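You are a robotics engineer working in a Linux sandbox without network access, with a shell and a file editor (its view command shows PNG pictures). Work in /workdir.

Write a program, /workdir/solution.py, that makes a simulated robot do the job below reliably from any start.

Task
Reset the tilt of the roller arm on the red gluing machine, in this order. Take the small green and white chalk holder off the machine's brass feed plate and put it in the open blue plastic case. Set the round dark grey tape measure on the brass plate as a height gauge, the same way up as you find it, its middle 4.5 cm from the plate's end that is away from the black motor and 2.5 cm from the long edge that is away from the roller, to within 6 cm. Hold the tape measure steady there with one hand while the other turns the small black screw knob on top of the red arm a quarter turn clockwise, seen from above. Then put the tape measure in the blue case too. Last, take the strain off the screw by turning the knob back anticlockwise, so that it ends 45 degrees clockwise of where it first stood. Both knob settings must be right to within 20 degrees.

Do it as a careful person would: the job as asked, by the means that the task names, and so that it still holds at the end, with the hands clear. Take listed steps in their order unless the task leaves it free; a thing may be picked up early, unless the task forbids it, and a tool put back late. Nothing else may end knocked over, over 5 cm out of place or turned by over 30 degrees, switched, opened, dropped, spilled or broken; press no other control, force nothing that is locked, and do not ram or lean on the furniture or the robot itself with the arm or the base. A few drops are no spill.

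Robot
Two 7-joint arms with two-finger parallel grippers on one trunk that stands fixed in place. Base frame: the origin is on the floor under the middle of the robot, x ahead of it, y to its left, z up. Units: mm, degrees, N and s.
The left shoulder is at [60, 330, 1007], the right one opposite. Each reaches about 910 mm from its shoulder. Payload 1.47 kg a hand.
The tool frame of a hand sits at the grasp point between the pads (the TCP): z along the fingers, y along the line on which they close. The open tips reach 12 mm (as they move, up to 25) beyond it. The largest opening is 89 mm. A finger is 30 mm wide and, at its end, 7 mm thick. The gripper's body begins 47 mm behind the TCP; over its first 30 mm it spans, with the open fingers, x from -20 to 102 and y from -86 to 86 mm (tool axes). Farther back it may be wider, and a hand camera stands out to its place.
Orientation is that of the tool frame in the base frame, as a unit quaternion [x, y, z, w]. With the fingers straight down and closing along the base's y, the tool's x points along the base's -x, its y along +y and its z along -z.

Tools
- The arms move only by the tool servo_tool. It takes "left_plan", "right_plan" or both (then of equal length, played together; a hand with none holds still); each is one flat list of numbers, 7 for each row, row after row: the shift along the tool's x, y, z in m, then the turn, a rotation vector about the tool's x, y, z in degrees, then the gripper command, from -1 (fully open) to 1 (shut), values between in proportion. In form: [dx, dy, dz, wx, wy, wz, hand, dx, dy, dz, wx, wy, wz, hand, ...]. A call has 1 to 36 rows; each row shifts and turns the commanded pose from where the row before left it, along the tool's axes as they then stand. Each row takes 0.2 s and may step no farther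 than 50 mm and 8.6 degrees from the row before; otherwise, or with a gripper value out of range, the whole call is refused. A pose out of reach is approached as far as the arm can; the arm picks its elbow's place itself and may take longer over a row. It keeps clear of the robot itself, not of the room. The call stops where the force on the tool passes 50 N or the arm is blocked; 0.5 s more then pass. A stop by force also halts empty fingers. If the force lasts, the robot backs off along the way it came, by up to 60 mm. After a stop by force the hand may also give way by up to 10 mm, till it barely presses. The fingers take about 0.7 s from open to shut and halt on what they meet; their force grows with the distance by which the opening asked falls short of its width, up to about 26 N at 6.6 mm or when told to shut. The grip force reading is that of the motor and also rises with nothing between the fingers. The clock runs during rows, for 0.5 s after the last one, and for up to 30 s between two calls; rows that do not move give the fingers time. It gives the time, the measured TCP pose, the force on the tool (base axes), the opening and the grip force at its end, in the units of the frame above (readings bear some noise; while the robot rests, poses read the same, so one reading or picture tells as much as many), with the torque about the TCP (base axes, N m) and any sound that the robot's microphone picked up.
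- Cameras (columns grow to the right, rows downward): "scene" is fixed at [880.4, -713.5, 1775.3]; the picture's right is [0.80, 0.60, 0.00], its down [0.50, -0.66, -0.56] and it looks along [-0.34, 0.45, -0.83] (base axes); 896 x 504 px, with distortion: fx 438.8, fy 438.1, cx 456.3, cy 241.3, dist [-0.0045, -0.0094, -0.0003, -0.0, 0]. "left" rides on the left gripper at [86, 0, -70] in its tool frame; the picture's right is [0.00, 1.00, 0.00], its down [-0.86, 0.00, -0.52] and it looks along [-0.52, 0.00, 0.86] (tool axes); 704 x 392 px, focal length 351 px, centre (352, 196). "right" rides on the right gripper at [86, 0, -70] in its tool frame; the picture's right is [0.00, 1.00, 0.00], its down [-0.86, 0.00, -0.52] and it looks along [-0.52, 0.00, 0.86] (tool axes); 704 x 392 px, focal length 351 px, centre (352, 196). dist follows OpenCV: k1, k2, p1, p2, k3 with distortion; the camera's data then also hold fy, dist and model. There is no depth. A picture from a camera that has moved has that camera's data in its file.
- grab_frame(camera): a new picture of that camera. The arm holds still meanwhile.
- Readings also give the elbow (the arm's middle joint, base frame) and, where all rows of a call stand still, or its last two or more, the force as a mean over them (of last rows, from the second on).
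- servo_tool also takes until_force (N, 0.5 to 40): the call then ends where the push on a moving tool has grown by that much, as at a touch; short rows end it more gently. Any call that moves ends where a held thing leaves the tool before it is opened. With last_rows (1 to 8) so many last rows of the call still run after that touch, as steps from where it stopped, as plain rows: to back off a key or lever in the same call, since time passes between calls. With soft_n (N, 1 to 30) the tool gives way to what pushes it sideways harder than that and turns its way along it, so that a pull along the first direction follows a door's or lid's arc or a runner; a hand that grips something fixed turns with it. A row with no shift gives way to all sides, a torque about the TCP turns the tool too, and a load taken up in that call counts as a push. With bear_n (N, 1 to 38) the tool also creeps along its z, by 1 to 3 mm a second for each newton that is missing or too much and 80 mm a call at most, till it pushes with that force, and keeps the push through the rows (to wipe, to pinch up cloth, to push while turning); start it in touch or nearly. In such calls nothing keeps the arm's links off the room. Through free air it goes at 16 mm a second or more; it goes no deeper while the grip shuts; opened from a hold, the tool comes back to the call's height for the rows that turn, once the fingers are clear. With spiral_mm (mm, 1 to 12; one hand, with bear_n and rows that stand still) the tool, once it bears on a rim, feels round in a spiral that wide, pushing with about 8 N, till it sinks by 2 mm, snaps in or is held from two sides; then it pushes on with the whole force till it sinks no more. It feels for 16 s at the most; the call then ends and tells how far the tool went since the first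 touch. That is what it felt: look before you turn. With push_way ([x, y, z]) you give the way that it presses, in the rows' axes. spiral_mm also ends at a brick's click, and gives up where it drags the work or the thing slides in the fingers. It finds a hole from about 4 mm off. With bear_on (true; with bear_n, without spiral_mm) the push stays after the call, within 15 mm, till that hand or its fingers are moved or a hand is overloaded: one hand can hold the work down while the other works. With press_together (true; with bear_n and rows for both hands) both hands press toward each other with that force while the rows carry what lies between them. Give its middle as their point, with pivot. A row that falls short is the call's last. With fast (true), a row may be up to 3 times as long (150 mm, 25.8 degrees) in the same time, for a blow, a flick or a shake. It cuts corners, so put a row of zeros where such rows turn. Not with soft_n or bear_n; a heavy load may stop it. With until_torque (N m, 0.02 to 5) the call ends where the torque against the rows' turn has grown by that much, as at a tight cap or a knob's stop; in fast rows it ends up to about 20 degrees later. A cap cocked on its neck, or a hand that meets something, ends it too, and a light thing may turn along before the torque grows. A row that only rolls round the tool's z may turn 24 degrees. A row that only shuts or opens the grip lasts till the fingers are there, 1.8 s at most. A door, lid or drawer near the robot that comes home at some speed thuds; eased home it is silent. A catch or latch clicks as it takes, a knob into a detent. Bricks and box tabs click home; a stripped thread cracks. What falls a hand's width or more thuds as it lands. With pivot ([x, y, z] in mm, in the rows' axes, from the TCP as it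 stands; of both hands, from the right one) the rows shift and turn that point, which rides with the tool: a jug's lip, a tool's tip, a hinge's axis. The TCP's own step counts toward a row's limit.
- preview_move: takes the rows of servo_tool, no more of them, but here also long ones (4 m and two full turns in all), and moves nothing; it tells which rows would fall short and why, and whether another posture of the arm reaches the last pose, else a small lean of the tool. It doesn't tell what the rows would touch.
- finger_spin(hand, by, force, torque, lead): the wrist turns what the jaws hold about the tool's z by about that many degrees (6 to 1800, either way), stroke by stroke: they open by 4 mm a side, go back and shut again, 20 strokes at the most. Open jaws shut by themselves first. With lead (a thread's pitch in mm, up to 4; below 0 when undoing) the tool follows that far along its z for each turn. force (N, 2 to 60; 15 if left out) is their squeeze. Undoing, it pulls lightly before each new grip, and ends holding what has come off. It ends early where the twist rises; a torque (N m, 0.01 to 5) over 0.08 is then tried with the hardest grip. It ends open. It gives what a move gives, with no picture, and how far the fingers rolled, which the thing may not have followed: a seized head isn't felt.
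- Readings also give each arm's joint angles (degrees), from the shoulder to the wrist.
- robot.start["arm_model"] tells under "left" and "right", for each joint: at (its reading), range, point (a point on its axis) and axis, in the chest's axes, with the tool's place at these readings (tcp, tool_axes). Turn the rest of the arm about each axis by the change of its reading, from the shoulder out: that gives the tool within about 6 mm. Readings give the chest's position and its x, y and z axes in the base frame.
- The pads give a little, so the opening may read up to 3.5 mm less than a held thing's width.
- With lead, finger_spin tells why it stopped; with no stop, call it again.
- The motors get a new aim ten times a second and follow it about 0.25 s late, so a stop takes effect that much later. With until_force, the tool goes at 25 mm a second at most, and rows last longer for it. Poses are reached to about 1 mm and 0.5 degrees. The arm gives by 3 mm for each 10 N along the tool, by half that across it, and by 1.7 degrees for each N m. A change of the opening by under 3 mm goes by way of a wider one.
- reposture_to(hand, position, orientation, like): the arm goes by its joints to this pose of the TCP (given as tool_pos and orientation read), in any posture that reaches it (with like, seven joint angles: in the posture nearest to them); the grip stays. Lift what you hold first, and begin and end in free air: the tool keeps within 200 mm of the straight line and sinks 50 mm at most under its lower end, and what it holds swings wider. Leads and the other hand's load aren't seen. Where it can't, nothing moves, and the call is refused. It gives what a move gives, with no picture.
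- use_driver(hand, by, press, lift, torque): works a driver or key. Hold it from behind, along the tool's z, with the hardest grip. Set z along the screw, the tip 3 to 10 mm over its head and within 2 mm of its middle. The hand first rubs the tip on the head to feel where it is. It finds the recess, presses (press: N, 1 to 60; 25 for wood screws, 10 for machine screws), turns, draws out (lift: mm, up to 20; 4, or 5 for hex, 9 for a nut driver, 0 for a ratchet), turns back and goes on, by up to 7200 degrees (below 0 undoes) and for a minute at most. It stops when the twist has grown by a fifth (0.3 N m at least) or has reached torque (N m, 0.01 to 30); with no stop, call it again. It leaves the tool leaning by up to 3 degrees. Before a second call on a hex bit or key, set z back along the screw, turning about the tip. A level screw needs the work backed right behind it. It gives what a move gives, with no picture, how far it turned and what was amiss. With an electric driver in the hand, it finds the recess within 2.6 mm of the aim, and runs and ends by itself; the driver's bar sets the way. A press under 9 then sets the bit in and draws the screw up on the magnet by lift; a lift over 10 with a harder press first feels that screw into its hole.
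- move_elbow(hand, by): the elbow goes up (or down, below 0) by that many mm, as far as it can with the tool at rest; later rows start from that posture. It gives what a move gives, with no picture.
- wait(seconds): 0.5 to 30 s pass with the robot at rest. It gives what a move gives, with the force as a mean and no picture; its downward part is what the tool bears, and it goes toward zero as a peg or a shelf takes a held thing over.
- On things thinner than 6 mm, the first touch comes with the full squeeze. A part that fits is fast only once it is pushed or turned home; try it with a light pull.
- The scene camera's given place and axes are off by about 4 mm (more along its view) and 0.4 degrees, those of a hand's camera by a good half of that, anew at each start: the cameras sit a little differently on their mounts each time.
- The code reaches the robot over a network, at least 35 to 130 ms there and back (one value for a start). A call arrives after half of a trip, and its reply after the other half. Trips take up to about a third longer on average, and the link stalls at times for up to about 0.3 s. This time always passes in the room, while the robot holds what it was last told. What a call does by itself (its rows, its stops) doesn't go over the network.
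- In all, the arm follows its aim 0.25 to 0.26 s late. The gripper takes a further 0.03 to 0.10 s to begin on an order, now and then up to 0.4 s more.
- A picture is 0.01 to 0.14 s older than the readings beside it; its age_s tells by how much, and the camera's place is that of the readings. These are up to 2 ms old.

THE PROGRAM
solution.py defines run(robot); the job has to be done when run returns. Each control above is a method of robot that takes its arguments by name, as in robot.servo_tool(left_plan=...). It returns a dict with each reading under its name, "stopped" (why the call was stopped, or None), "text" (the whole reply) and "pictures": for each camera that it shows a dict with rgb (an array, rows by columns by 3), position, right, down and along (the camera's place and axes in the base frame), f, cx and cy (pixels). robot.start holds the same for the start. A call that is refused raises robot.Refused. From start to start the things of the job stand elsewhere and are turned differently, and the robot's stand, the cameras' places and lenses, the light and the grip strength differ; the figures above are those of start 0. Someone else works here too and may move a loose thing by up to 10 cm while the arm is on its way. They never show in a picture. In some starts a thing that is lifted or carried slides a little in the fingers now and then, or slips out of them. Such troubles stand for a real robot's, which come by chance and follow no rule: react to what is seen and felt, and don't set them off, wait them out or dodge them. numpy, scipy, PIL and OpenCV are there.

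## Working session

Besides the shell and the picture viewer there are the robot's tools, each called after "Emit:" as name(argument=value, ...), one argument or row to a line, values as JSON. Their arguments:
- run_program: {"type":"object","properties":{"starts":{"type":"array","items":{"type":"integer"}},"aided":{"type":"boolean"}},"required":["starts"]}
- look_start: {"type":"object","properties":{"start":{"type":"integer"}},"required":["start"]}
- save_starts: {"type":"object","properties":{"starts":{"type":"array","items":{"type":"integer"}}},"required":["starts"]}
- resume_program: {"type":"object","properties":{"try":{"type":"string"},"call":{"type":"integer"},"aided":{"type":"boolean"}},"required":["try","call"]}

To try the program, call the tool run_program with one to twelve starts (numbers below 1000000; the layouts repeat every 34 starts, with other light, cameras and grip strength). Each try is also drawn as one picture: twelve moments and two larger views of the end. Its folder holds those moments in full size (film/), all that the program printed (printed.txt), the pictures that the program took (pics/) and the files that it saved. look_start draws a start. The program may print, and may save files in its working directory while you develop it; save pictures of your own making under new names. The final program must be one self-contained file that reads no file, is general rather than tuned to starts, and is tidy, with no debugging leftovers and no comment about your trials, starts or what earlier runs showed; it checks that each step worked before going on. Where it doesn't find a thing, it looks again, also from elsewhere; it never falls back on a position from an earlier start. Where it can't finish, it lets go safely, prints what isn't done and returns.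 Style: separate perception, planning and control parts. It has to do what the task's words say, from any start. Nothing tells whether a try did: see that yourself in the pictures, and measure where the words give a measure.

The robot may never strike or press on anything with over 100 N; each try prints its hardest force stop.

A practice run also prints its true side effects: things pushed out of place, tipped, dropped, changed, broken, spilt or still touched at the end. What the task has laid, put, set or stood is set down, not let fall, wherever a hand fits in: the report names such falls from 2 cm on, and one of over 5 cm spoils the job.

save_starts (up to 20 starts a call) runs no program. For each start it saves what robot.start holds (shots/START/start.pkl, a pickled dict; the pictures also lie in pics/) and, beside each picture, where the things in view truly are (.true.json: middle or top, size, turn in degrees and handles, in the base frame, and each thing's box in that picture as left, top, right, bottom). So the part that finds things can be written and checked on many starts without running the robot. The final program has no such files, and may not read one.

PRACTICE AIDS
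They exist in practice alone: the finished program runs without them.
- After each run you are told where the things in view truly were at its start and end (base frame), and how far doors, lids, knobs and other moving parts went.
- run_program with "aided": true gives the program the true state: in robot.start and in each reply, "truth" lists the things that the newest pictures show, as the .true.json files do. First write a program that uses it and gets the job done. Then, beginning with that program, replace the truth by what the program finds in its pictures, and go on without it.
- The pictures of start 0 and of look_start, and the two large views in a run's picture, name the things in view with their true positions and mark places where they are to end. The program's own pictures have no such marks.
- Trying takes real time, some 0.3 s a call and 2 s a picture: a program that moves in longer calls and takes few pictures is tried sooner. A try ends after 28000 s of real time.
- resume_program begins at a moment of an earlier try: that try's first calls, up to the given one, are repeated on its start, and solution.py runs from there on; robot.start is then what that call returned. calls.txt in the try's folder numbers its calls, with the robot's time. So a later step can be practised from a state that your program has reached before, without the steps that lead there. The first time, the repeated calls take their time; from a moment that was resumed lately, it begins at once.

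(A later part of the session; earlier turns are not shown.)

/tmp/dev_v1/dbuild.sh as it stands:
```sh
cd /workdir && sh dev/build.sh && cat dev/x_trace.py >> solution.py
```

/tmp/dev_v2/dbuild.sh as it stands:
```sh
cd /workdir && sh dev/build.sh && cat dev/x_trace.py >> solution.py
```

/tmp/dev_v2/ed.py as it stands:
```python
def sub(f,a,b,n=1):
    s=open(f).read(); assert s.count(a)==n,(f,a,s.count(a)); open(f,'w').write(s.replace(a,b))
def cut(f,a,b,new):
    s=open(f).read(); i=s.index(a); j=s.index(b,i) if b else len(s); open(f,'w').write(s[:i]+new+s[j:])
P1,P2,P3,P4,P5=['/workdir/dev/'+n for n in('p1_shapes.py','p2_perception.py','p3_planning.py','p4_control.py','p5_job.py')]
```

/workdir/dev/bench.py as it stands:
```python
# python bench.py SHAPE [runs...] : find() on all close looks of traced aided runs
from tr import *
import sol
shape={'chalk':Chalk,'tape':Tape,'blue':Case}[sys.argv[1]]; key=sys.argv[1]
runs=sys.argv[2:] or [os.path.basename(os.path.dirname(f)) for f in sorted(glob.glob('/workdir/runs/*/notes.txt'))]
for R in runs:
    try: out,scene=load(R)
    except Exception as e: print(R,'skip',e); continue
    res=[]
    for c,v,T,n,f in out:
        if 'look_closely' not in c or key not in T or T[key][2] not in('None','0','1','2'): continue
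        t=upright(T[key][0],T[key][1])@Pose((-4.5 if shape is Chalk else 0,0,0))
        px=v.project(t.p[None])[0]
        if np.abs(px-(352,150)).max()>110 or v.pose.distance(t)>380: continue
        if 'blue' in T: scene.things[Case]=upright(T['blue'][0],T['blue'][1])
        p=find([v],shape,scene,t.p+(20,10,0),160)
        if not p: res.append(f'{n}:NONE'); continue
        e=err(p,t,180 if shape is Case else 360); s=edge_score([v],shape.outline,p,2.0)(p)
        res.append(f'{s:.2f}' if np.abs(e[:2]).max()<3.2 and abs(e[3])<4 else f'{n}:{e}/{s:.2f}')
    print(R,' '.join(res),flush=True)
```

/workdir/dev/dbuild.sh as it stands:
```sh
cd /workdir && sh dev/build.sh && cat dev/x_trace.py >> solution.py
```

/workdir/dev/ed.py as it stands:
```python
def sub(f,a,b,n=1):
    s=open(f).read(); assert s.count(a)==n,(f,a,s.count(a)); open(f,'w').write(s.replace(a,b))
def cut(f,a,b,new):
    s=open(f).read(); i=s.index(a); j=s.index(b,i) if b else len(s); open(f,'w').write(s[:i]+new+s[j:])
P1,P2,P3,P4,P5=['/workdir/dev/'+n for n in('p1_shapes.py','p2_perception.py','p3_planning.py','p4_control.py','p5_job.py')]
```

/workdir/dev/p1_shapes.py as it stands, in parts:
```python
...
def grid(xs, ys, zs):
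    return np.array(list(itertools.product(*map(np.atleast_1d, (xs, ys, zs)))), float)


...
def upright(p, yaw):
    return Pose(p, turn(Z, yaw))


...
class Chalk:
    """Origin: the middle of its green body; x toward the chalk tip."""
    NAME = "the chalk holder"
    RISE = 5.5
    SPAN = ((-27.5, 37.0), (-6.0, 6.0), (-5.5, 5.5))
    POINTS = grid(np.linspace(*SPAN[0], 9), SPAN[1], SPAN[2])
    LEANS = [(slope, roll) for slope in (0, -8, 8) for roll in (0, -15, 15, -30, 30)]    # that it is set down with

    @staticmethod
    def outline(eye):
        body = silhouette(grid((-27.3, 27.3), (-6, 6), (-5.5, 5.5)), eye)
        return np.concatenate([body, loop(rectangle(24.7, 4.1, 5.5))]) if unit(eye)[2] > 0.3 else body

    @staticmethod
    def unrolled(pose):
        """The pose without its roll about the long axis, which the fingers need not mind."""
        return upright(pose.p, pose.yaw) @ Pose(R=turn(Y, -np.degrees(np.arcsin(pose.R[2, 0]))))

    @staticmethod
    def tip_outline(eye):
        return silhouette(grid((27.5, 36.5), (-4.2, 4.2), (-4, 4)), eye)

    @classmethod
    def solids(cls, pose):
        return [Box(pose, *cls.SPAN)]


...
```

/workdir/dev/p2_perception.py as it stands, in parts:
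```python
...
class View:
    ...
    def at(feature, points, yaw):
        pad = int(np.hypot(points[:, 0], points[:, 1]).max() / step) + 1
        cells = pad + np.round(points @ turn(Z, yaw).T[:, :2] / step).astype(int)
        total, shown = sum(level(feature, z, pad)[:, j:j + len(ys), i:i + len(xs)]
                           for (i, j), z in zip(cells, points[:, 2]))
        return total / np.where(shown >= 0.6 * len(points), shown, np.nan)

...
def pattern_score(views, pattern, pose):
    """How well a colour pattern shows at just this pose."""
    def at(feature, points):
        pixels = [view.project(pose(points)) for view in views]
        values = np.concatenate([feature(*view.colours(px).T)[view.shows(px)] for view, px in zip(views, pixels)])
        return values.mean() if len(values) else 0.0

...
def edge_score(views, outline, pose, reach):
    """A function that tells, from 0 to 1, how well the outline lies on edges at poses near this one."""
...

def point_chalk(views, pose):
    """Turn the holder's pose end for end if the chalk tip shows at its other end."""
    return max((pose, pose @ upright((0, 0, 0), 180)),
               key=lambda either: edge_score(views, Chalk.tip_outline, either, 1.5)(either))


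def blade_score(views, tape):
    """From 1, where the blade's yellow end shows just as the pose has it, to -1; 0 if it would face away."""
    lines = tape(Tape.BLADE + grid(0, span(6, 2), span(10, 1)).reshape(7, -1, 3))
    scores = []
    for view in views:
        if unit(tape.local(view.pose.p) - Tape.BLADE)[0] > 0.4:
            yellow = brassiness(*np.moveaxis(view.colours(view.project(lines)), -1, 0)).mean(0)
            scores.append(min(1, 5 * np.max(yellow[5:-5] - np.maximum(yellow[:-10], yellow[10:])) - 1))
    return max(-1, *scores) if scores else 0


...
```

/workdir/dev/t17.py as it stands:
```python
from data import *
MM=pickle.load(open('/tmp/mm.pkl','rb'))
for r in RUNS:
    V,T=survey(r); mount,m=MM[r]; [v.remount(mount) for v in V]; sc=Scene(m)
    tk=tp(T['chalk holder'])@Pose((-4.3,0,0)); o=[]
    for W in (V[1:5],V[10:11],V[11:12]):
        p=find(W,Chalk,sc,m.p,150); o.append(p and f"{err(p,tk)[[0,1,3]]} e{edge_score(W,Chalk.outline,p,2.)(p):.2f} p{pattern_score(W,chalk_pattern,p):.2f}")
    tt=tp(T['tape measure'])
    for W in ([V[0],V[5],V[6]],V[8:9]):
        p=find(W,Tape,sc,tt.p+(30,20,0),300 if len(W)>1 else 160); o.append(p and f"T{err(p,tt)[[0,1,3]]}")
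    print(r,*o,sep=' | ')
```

```bash
cd /workdir/dev; python - <<'E'
from ed import *
cut(P2,'def point_chalk(','def blade_score','''def point_chalk(views, pose):
    """Turn the holder's pose end for end if the white chalk tip shows at its other end."""
    def tip_score(either):
        light = pattern_score(views, lambda at: at(lightness, grid((30, 32, 34), (-2, 0, 2), 4)), either)
        return edge_score(views, Chalk.tip_outline, either, 1.5)(either) + 0.7 * min(light, np.log(150))

    return max((pose, pose @ upright((0, 0, 0), 180)), key=tip_score)


''')
sub(P1,"POINTS = grid(np.linspace(*SPAN[0], 9), SPAN[1], SPAN[2])","POINTS = grid(np.linspace(-31.5, 37, 9), SPAN[1], SPAN[2])       # with room for a tip seen at the wrong end")
E
python bench.py chalk 017_start0 018_start2 018_start3 018_start31 018_start6 019_start12 019_start14 & python bench.py chalk 019_start20 019_start22 019_start23 019_start8 020_start12 020_start14 020_start22 > /tmp/b.txt; wait; cat /tmp/b.txt; python t17.py | cut -c1-135
```

```text
017_start0 0.81 0.80 0.83 0.84 0.77 0.80 0.75
018_start2 0.80 0.78 0.84 0.75 0.75 0.80
018_start3 0.80 0.80 0.78 0.81 0.80 0.59 0.77 0.79 0.58
018_start31 0.77 0.95 0.94 0.97 0.96 0.92 0.89 0.97 0.95 0.76 0.81 0.81 0.87 0.79 0.87
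018_start6 0.83 0.83 0.83 0.71 0.72 0.71 0.74 0.82 0.84 0.80 0.86 0.81 0.81 0.86
019_start12 0.74 0.78 0.81 0.79 0.78 0.80
019_start14 0.76 0.80 0.81 0.79 0.76 0.78
019_start20 0.84 0.81 0.81
019_start22 0.77 0.76 0.78 0.78 0.80 0.76 0.79
019_start23 0.81 0.84 0.81 0.82 0.79 0.81 0.79
019_start8 0.80 0.79 0.86 0.90 0.82 0.88
020_start12 0.76 0.96 0.76 0.79 0.85 0.79 0.84
020_start14 0.76 0.79 0.83 0.78 0.75 0.78
020_start22 0.78 0.79 0.81 0.84 0.84 0.80 0.72 0.80
009_start22 | [-0.2 -0.9  0.1] e0.75 p1.28 | [-0.4 -0.9  0.7] e0.78 p1.44 | [-0.3 -0.5 -0.1] e0.79 p1.51 | T[ 0.2 -2.1  3.4] | T[-0.1 -
010_start23 | [-0.2 -0.5  2.4] e0.51 p0.29 | [-0.5 -0.8 -0.2] e0.84 p1.22 | [-0.2 -0.2 -1. ] e0.82 p1.19 | T[ 1.6 -0.7 -0.7] | T[ 0.2 -
010_start12 | None | [-0.5 -1.2  0. ] e0.70 p1.12 | [-1.1 -0.3 -0.5] e0.75 p1.28 | T[ 1.2 -1.   1.5] | T[ 1.3  0.2 -0.6]
010_start33 | [-0.1 -0.2 -0.3] e0.73 p1.05 | [1.2 0.5 1.9] e0.82 p0.85 | [ 0.1 -0.7 -0.5] e0.74 p1.17 | T[ 1.2  1.3 -0.5] | T[ 0.5  0.1
010_start8 | [ 1.   0.2 -0.4] e0.71 p1.22 | [1.5 0.4 0.8] e0.80 p1.54 | [1.3 1.1 0.4] e0.76 p1.35 | T[-1.5 -1.   0.5] | T[-0.3 -0.7 -0.
010_start20 | [ 0.1 -0.3 -1.1] e0.77 p1.05 | [-0.4  0.2 -0.5] e0.86 p1.49 | [-0.   0.4  0.1] e0.74 p1.08 | T[0.6 0.  0.1] | T[ 0.4 -0.1
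010_start59 | [-0.5  0.6  0.3] e0.81 p1.46 | [-0.8  1.3  0.2] e0.83 p1.62 | [-0.4  0.6  0.6] e0.79 p1.54 | T[-0.4  1.1  0.7] | T[-0.1 -
```

```bash
cd /workdir && ls && wc -l dev/p*.py && sh dev/dbuild.sh && wc -l solution.py
```

```text
dev
pics
runs
shots
solution.py
start0
  343 dev/p1_shapes.py
  446 dev/p2_perception.py
  452 dev/p3_planning.py
  130 dev/p4_control.py
  464 dev/p5_job.py
 1835 total
1904 solution.py
```

```bash
cd /workdir && cat dev/p1_shapes.py
```

```text
"""Reset the tilt of the roller arm on the red gluing machine.

The right hand carries the things and turns the knob; the left hand steadies the tape measure.
Lengths are in mm, angles in degrees and forces in N. The parts of this file are geometry, shapes,
perception, planning, control and the job.
"""
import itertools
from collections import namedtuple

import cv2
import numpy as np
from scipy.optimize import least_squares, minimize
from scipy.spatial.transform import Rotation


class Trouble(Exception):
    """A step did not work."""


class Slip(Trouble):
    """A held thing has left the fingers."""

    def __init__(self, shape):
        super().__init__(f"{shape.NAME} slipped out of the fingers")
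        self.shape = shape


class Hopeless(Trouble):
    """A step cannot work, however often it is tried."""


class Moved(Trouble):
    """A thing is no longer where it was seen."""


# ======================================================================================================
# Geometry
# ======================================================================================================

X, Y, Z = np.eye(3)


def unit(v):
    return v / np.linalg.norm(v, axis=-1, keepdims=True)


def wrap(angle, period=360.0):
    return (angle + period / 2) % period - period / 2


def turn(axis, angle):
    return Rotation.from_rotvec(np.radians(angle) * np.asarray(axis, float)).as_matrix()


def azimuth(v):
    return float(np.degrees(np.arctan2(v[1], v[0])))


def heading(angle):
    return np.array([np.cos(np.radians(angle)), np.sin(np.radians(angle)), 0.0])


def grid(xs, ys, zs):
    return np.array(list(itertools.product(*map(np.atleast_1d, (xs, ys, zs)))), float)


def ring(centre, a, b, count=24):
    """Points round the ellipse with the half axes a and b."""
    t = np.linspace(0, 2 * np.pi, count, endpoint=False)[:, None]
    return np.asarray(centre, float) + np.cos(t) * a + np.sin(t) * b


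def rectangle(half_x, half_y, z, x=0.0):
    return np.array([[x + i * half_x, j * half_y, z] for i, j in ((1, 1), (-1, 1), (-1, -1), (1, -1))], float)


def loop(points):
    """The segments of a closed line through the points."""
    return np.stack([points, np.roll(points, -1, axis=0)], axis=1)


def silhouette(points, eye):
    """The segments that bound the convex hull of the points, seen from the eye."""
    along = unit(points.mean(0) - eye)
    across = np.linalg.svd(along[None])[2][1:]
    flat = (points - eye) @ across.T / ((points - eye) @ along)[:, None]
    return loop(points[cv2.convexHull((1000 * flat).astype(np.float32), returnPoints=False)[:, 0]])


class Pose:
    """A frame with origin p and axes R. Calling it takes points out of that frame."""

    def __init__(self, p=(0, 0, 0), R=np.eye(3)):
        self.p, self.R = np.array(p, float), np.array(R, float)

    def __call__(self, points):
        return np.asarray(points, float) @ self.R.T + self.p

    def __matmul__(self, other):
        return Pose(self(other.p), self.R @ other.R)

    def local(self, points):
        return (np.asarray(points, float) - self.p) @ self.R

    def inverse(self):
        return Pose(-self.p @ self.R, self.R.T)

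    def shifted(self, by):
        return Pose(self.p + by, self.R)

    def distance(self, other):
        return float(np.linalg.norm(self.p - other.p))

    def angle(self, other):
        return float(np.degrees(Rotation.from_matrix(self.R.T @ other.R).magnitude()))

    @property
    def yaw(self):
        return azimuth(self.R[:, 0])

    @property
    def tilt(self):
        return float(np.degrees(np.arccos(np.clip(self.R[2, 2], -1, 1))))


def upright(p, yaw):
    return Pose(p, turn(Z, yaw))


def underside(shape, pose):
    """The level of a thing's lowest point."""
    return float(pose(shape.POINTS)[:, 2].min())


class Box:
    def __init__(self, pose, xs, ys, zs):
        low, high = np.array([xs, ys, zs], float).T
        self.pose, self.half = pose @ Pose((low + high) / 2), (high - low) / 2

    def excess(self, local):
        return np.abs(local) - self.half

    def distance(self, points):
        """Signed distance of the points from the surface."""
        q = self.excess(self.pose.local(points))
        return np.linalg.norm(np.maximum(q, 0), axis=-1) + np.minimum(q.max(-1), 0)


class Rod(Box):
    def __init__(self, pose, a, b, radius):
        a, b = np.array(a, float), np.array(b, float)
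        axes = Rotation.align_vectors([b - a], [Z])[0].as_matrix()
        self.pose, self.half = pose @ Pose((a + b) / 2, axes), np.array([radius, np.linalg.norm(b - a) / 2])

    def excess(self, local):
        return np.stack([np.hypot(local[..., 0], local[..., 1]), np.abs(local[..., 2])], -1) - self.half


# ======================================================================================================
# Shapes, each in its own frame
# ======================================================================================================

class Machine:
    """Origin: the middle of the brass plate's face; x toward the motor, y toward the roller."""
    RISE = 161.0                                  # of the plate over the table
    FAR_PLATE = (0.0, 95.0, -3.0)                 # the steel plate behind the roller
    GAUGE = np.array([-45.0, -5.0, 0.0])          # where the tape measure is asked to stand
    LAST_STAND = -85.0                            # with its middle any farther out, it might tip off
    LANE = -14.0                                  # there a finger has room between it and the roller
    BOARD = ((-240, 340), (-200, 235), (-161, -115))    # under the machine, with the insoles on it
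    TRAY = ((-185, 900), (235, 900), (-161, -80))       # behind the machine
    TABLE = ((-600, 220), (-230, 900))                  # as far as the right arm reaches
    FREE_TABLE = grid(range(-470, -320, 35), range(-100, 301, 50), -RISE)    # in front of the board
    KNOB = np.array([170.7, -24.0, 82.0])
    ROLLER = ((-78, 49.3, 31), (131, 49.3, 31), 23.3)
    ARM = ((185, 49.3, 31), (270, 49.3, 31), 21.5)
    EDGES = np.array([[(-96, -26.7, -0.5), (90, -33.4, -0.2)], [(87.7, -30, 0), (88.7, -8, 0)],
                      [(-98.3, -25, 0), (-98.3, -8, 0)], [(-90.5, 10, 0), (-90.5, 30, 0)],
                      [(-105.7, -5, -8), (-105.7, 110, -8)], [(-88, 112.7, -4), (95, 110.5, -4)],
                      [(159, -50, 39.4), (159, 20, 39.4)], [(159, -53, 39.4), (180, -53, 39.4)]])

    @classmethod
    def outline(cls, eye):
        lines = [cls.EDGES, Knob.outline(eye - cls.KNOB, lobes=0) + cls.KNOB]
        for a, b, radius in (cls.ROLLER, cls.ARM):
            sides = silhouette(np.vstack([ring(end, radius * Y, radius * Z, 72) for end in (a, b)]), eye)
            lines.append(sides[np.abs(sides[:, 0, 0] - sides[:, 1, 0]) > 1])
        return np.concatenate(lines)

    @classmethod
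    def solids(cls, pose):
        return cls.parts(pose) + [Box(pose, *cls.BOARD), Box(pose, *cls.TRAY)]

    @classmethod
    def parts(cls, pose):
        boxes = [((-97, 90), (-33, 40), (-8, 0)),             # brass plate
                 ((-106, 95), (-6, 112), (-120, -7)),         # bracket and frame
                 ((-88, 95), (60, 112), (-10, -3)),           # steel plate
                 ((93, 130), (-14, 20), (-40, 18)),           # brass block
                 ((95, 300), (-55, 118), (-160, -8)),         # red body
                 ((159, 181), (-53, 30), (0, 40)),            # cross arm
                 ((120, 290), (72, 122), (-10, 44))]          # hinge
        rods = [cls.ROLLER,
                ((-92, 49.3, 31), (-78, 49.3, 31), 13),       # roller cap
                ((131, 49.3, 31), (290, 49.3, 31), 23),       # red arm
                ((124, 10, 0), (124, 10, 29), 8),             # bolt
                ((153, -50, 25), (90, -50, -90), 7),          # spring
                ((206, 3, 27), (235, 6, 107), 6),             # lever
                ((170.7, -24, 40), (170.7, -24, 94), 24),     # knob
                ((266, -67, -10), (266, -67, 90), 37),        # cup
                ((336, 38, -100), (336, 38, 128), 50)]        # motor
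        return [Box(pose, *box) for box in boxes] + [Rod(pose, *rod) for rod in rods]


class Knob:
    """Origin: its middle; x through one of its seven lobes."""
    PERIOD = 360 / 7
    WIDTH = 45.0

    @staticmethod
    def outline(eye, lobes=1.0):
        t = np.linspace(0, 2 * np.pi, 84, endpoint=False)
        radius = 22.0 + 2.0 * lobes * np.cos(7 * t)
        rim = np.stack([radius * np.cos(t), radius * np.sin(t), 0 * t], -1)
        rim[:, 2] = np.where(np.sum(rim * (eye - rim), -1) > 0, -3.0, 3.0)
        return loop(rim)


class Case:
    """Origin: the middle of its floor; y along its longer side."""
    NAME = "the blue case"
    RISE = 4.0                                    # of the origin over what it stands on
    INSIDE = np.array([48.0, 56.5])
    RIM = 22.0
    POINTS = np.vstack([rectangle(51.3, 59.5, RIM), rectangle(51.3, 59.5, -RISE)])

    @classmethod
    def outline(cls, eye):
        return silhouette(cls.POINTS, eye)

    @classmethod
    def solids(cls, pose):
        (x, y), zs = cls.INSIDE, (-cls.RISE, cls.RIM)
        return [Box(pose, xs, ys, zs) for xs, ys in (((x, x + 4), (-y, y)), ((-x - 4, -x), (-y, y)),
                                                     ((-x - 4, x + 4), (y, y + 4)), ((-x - 4, x + 4), (-y - 4, -y)))]

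    @classmethod
    def holds(cls, pose, shape, thing):
        corners = pose.local(thing(shape.POINTS))
        return bool(np.all(np.abs(corners[:, :2]) < cls.INSIDE + 5) and corners[:, 2].min() < cls.RIM / 2)


class Chalk:
    """Origin: the middle of its green body; x toward the chalk tip."""
    NAME = "the chalk holder"
    RISE = 5.5
    SPAN = ((-27.5, 37.0), (-6.0, 6.0), (-5.5, 5.5))
    POINTS = grid(np.linspace(-31.5, 37, 9), SPAN[1], SPAN[2])       # with room for a tip seen at the wrong end
    LEANS = [(slope, roll) for slope in (0, -8, 8) for roll in (0, -15, 15, -30, 30)]    # that it is set down with

    @staticmethod
    def outline(eye):
        body = silhouette(grid((-27.3, 27.3), (-6, 6), (-5.5, 5.5)), eye)
        return np.concatenate([body, loop(rectangle(24.7, 4.1, 5.5))]) if unit(eye)[2] > 0.3 else body

    @staticmethod
    def unrolled(pose):
        """The pose without its roll about the long axis, which the fingers need not mind."""
        return upright(pose.p, pose.yaw) @ Pose(R=turn(Y, -np.degrees(np.arcsin(pose.R[2, 0]))))

    @staticmethod
    def tip_outline(eye):
        return silhouette(grid((27.5, 36.5), (-4.2, 4.2), (-4, 4)), eye)

    @classmethod
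    def solids(cls, pose):
        return [Box(pose, *cls.SPAN)]


class Tape:
    """Origin: its middle; z away from its flat foot, x toward the hook and the lock button."""
    NAME = "the tape measure"
    RISE = 33.5
    SPAN = ((-36.0, 36.0), (-16.0, 16.0), (-33.5, 33.5))
    PROFILE = np.array([(x, 0, z) for x, z in (
        (-33, -33.5), (-36, -29), (-36, -18), (-36, -10), (-35, 0), (-32.5, 11), (-27, 21), (-16, 30), (-8, 32.7),
        (0, 33.5), (13, 30.5), (25, 21), (31.5, 8), (34, -2), (35.5, -10), (35.5, -18), (35.5, -29), (32, -33.5),
        (16, -33.5), (0, -33.5), (-16, -33.5))])
    POINTS = np.vstack([PROFILE - 16 * Y, PROFILE, PROFILE + 16 * Y])
    LEANS = [(0, 0)]
    BUTTON = np.array([22.0, 0.0, 29.0])
    BLADE = np.array([36.0, 0.0, -19.5])          # where its yellow end shows

    @classmethod
    def outline(cls, eye):
        band = [cls.PROFILE + y * Y for y in (-14, 14)]
        caps = [ring((-1, y, 0), 24 * X, 24 * Z) for y in (-19.5, 19.5)]
        button = ring(cls.BUTTON, 8.1 * Y, 10.5 * np.cross(Y, unit(cls.BUTTON)), 16)
        seams = np.concatenate([loop(ring((-1, y, 0), 27 * X, 27 * Z)) for y in (-16.3, 16.3)])
        hook = loop(np.array([(36.5, -10, -18), (36.5, 10, -18), (36.5, 10, -32), (36.5, -10, -32)]))
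        lines = [silhouette(np.vstack(band + caps + [button]), eye)]
        for marks, normals in ((seams, seams.mean(1) * (1, 0, 1)), (seams, seams.mean(1) * (0, 1, 0) / 2.5),
                               (loop(button), cls.BUTTON), (hook, X)):
            facing = np.sum(unit(normals) * unit(eye - marks.mean(1)), 1)
            lines.append(marks[facing > (0.5 if np.any(normals[..., 1]) else 0.3)])
        return np.concatenate(lines)

    @classmethod
    def solids(cls, pose):
        return [Box(pose, *cls.SPAN)]


class Gripper:
    """Origin: the TCP; z along the fingers, y along the line on which they close."""
    WIDEST = 89.0
    HALF_WIDTH = 15.0                             # of a finger
    THICKNESS = ((0, 7), (6.9, 7), (7, 13.3), (15, 13.3), (23, 13.3), (31, 13.3), (38, 13.3), (46, 19.4),
                 (55, 27.7), (62, 34))            # of a finger, by the distance from its tip
    CAMERA = Pose((86, 0, -70), turn(Y, -31.2) @ turn(Z, 90))

    @staticmethod
    def tip(opening):
        """How far the finger tips reach beyond the TCP."""
        return np.sqrt(55.0 ** 2 - (opening / 2 - 9) ** 2) - 29.9

    @classmethod
    def finger(cls, opening, side):
        return np.vstack([grid(np.linspace(-cls.HALF_WIDTH, cls.HALF_WIDTH, 5),
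                               side * (opening / 2 + np.array([0, thick])), cls.tip(opening) - back)
                          for back, thick in cls.THICKNESS])

    @classmethod
    def points(cls, opening):
        knuckle = min(86.0, 55 + 0.36 * opening)
        return np.vstack([cls.finger(opening, 1), cls.finger(opening, -1),
                          grid((-12, 0, 12), (-knuckle, knuckle), (-45, -60)),
                          grid((-28, 0, 28), np.linspace(-52, 52, 5), -47),
                          grid((-38, 38), np.linspace(-52, 52, 5), (-75, -105, -135)),
                          grid(0, (-55, 55), (-80, -110, -140)),
                          grid((60, 82, 104), (-22, 0, 22), (-50, -85)),
                          ring(-180 * Z, 50 * X, 50 * Y, 8), ring(-250 * Z, 70 * X, 70 * Y, 8)])
```

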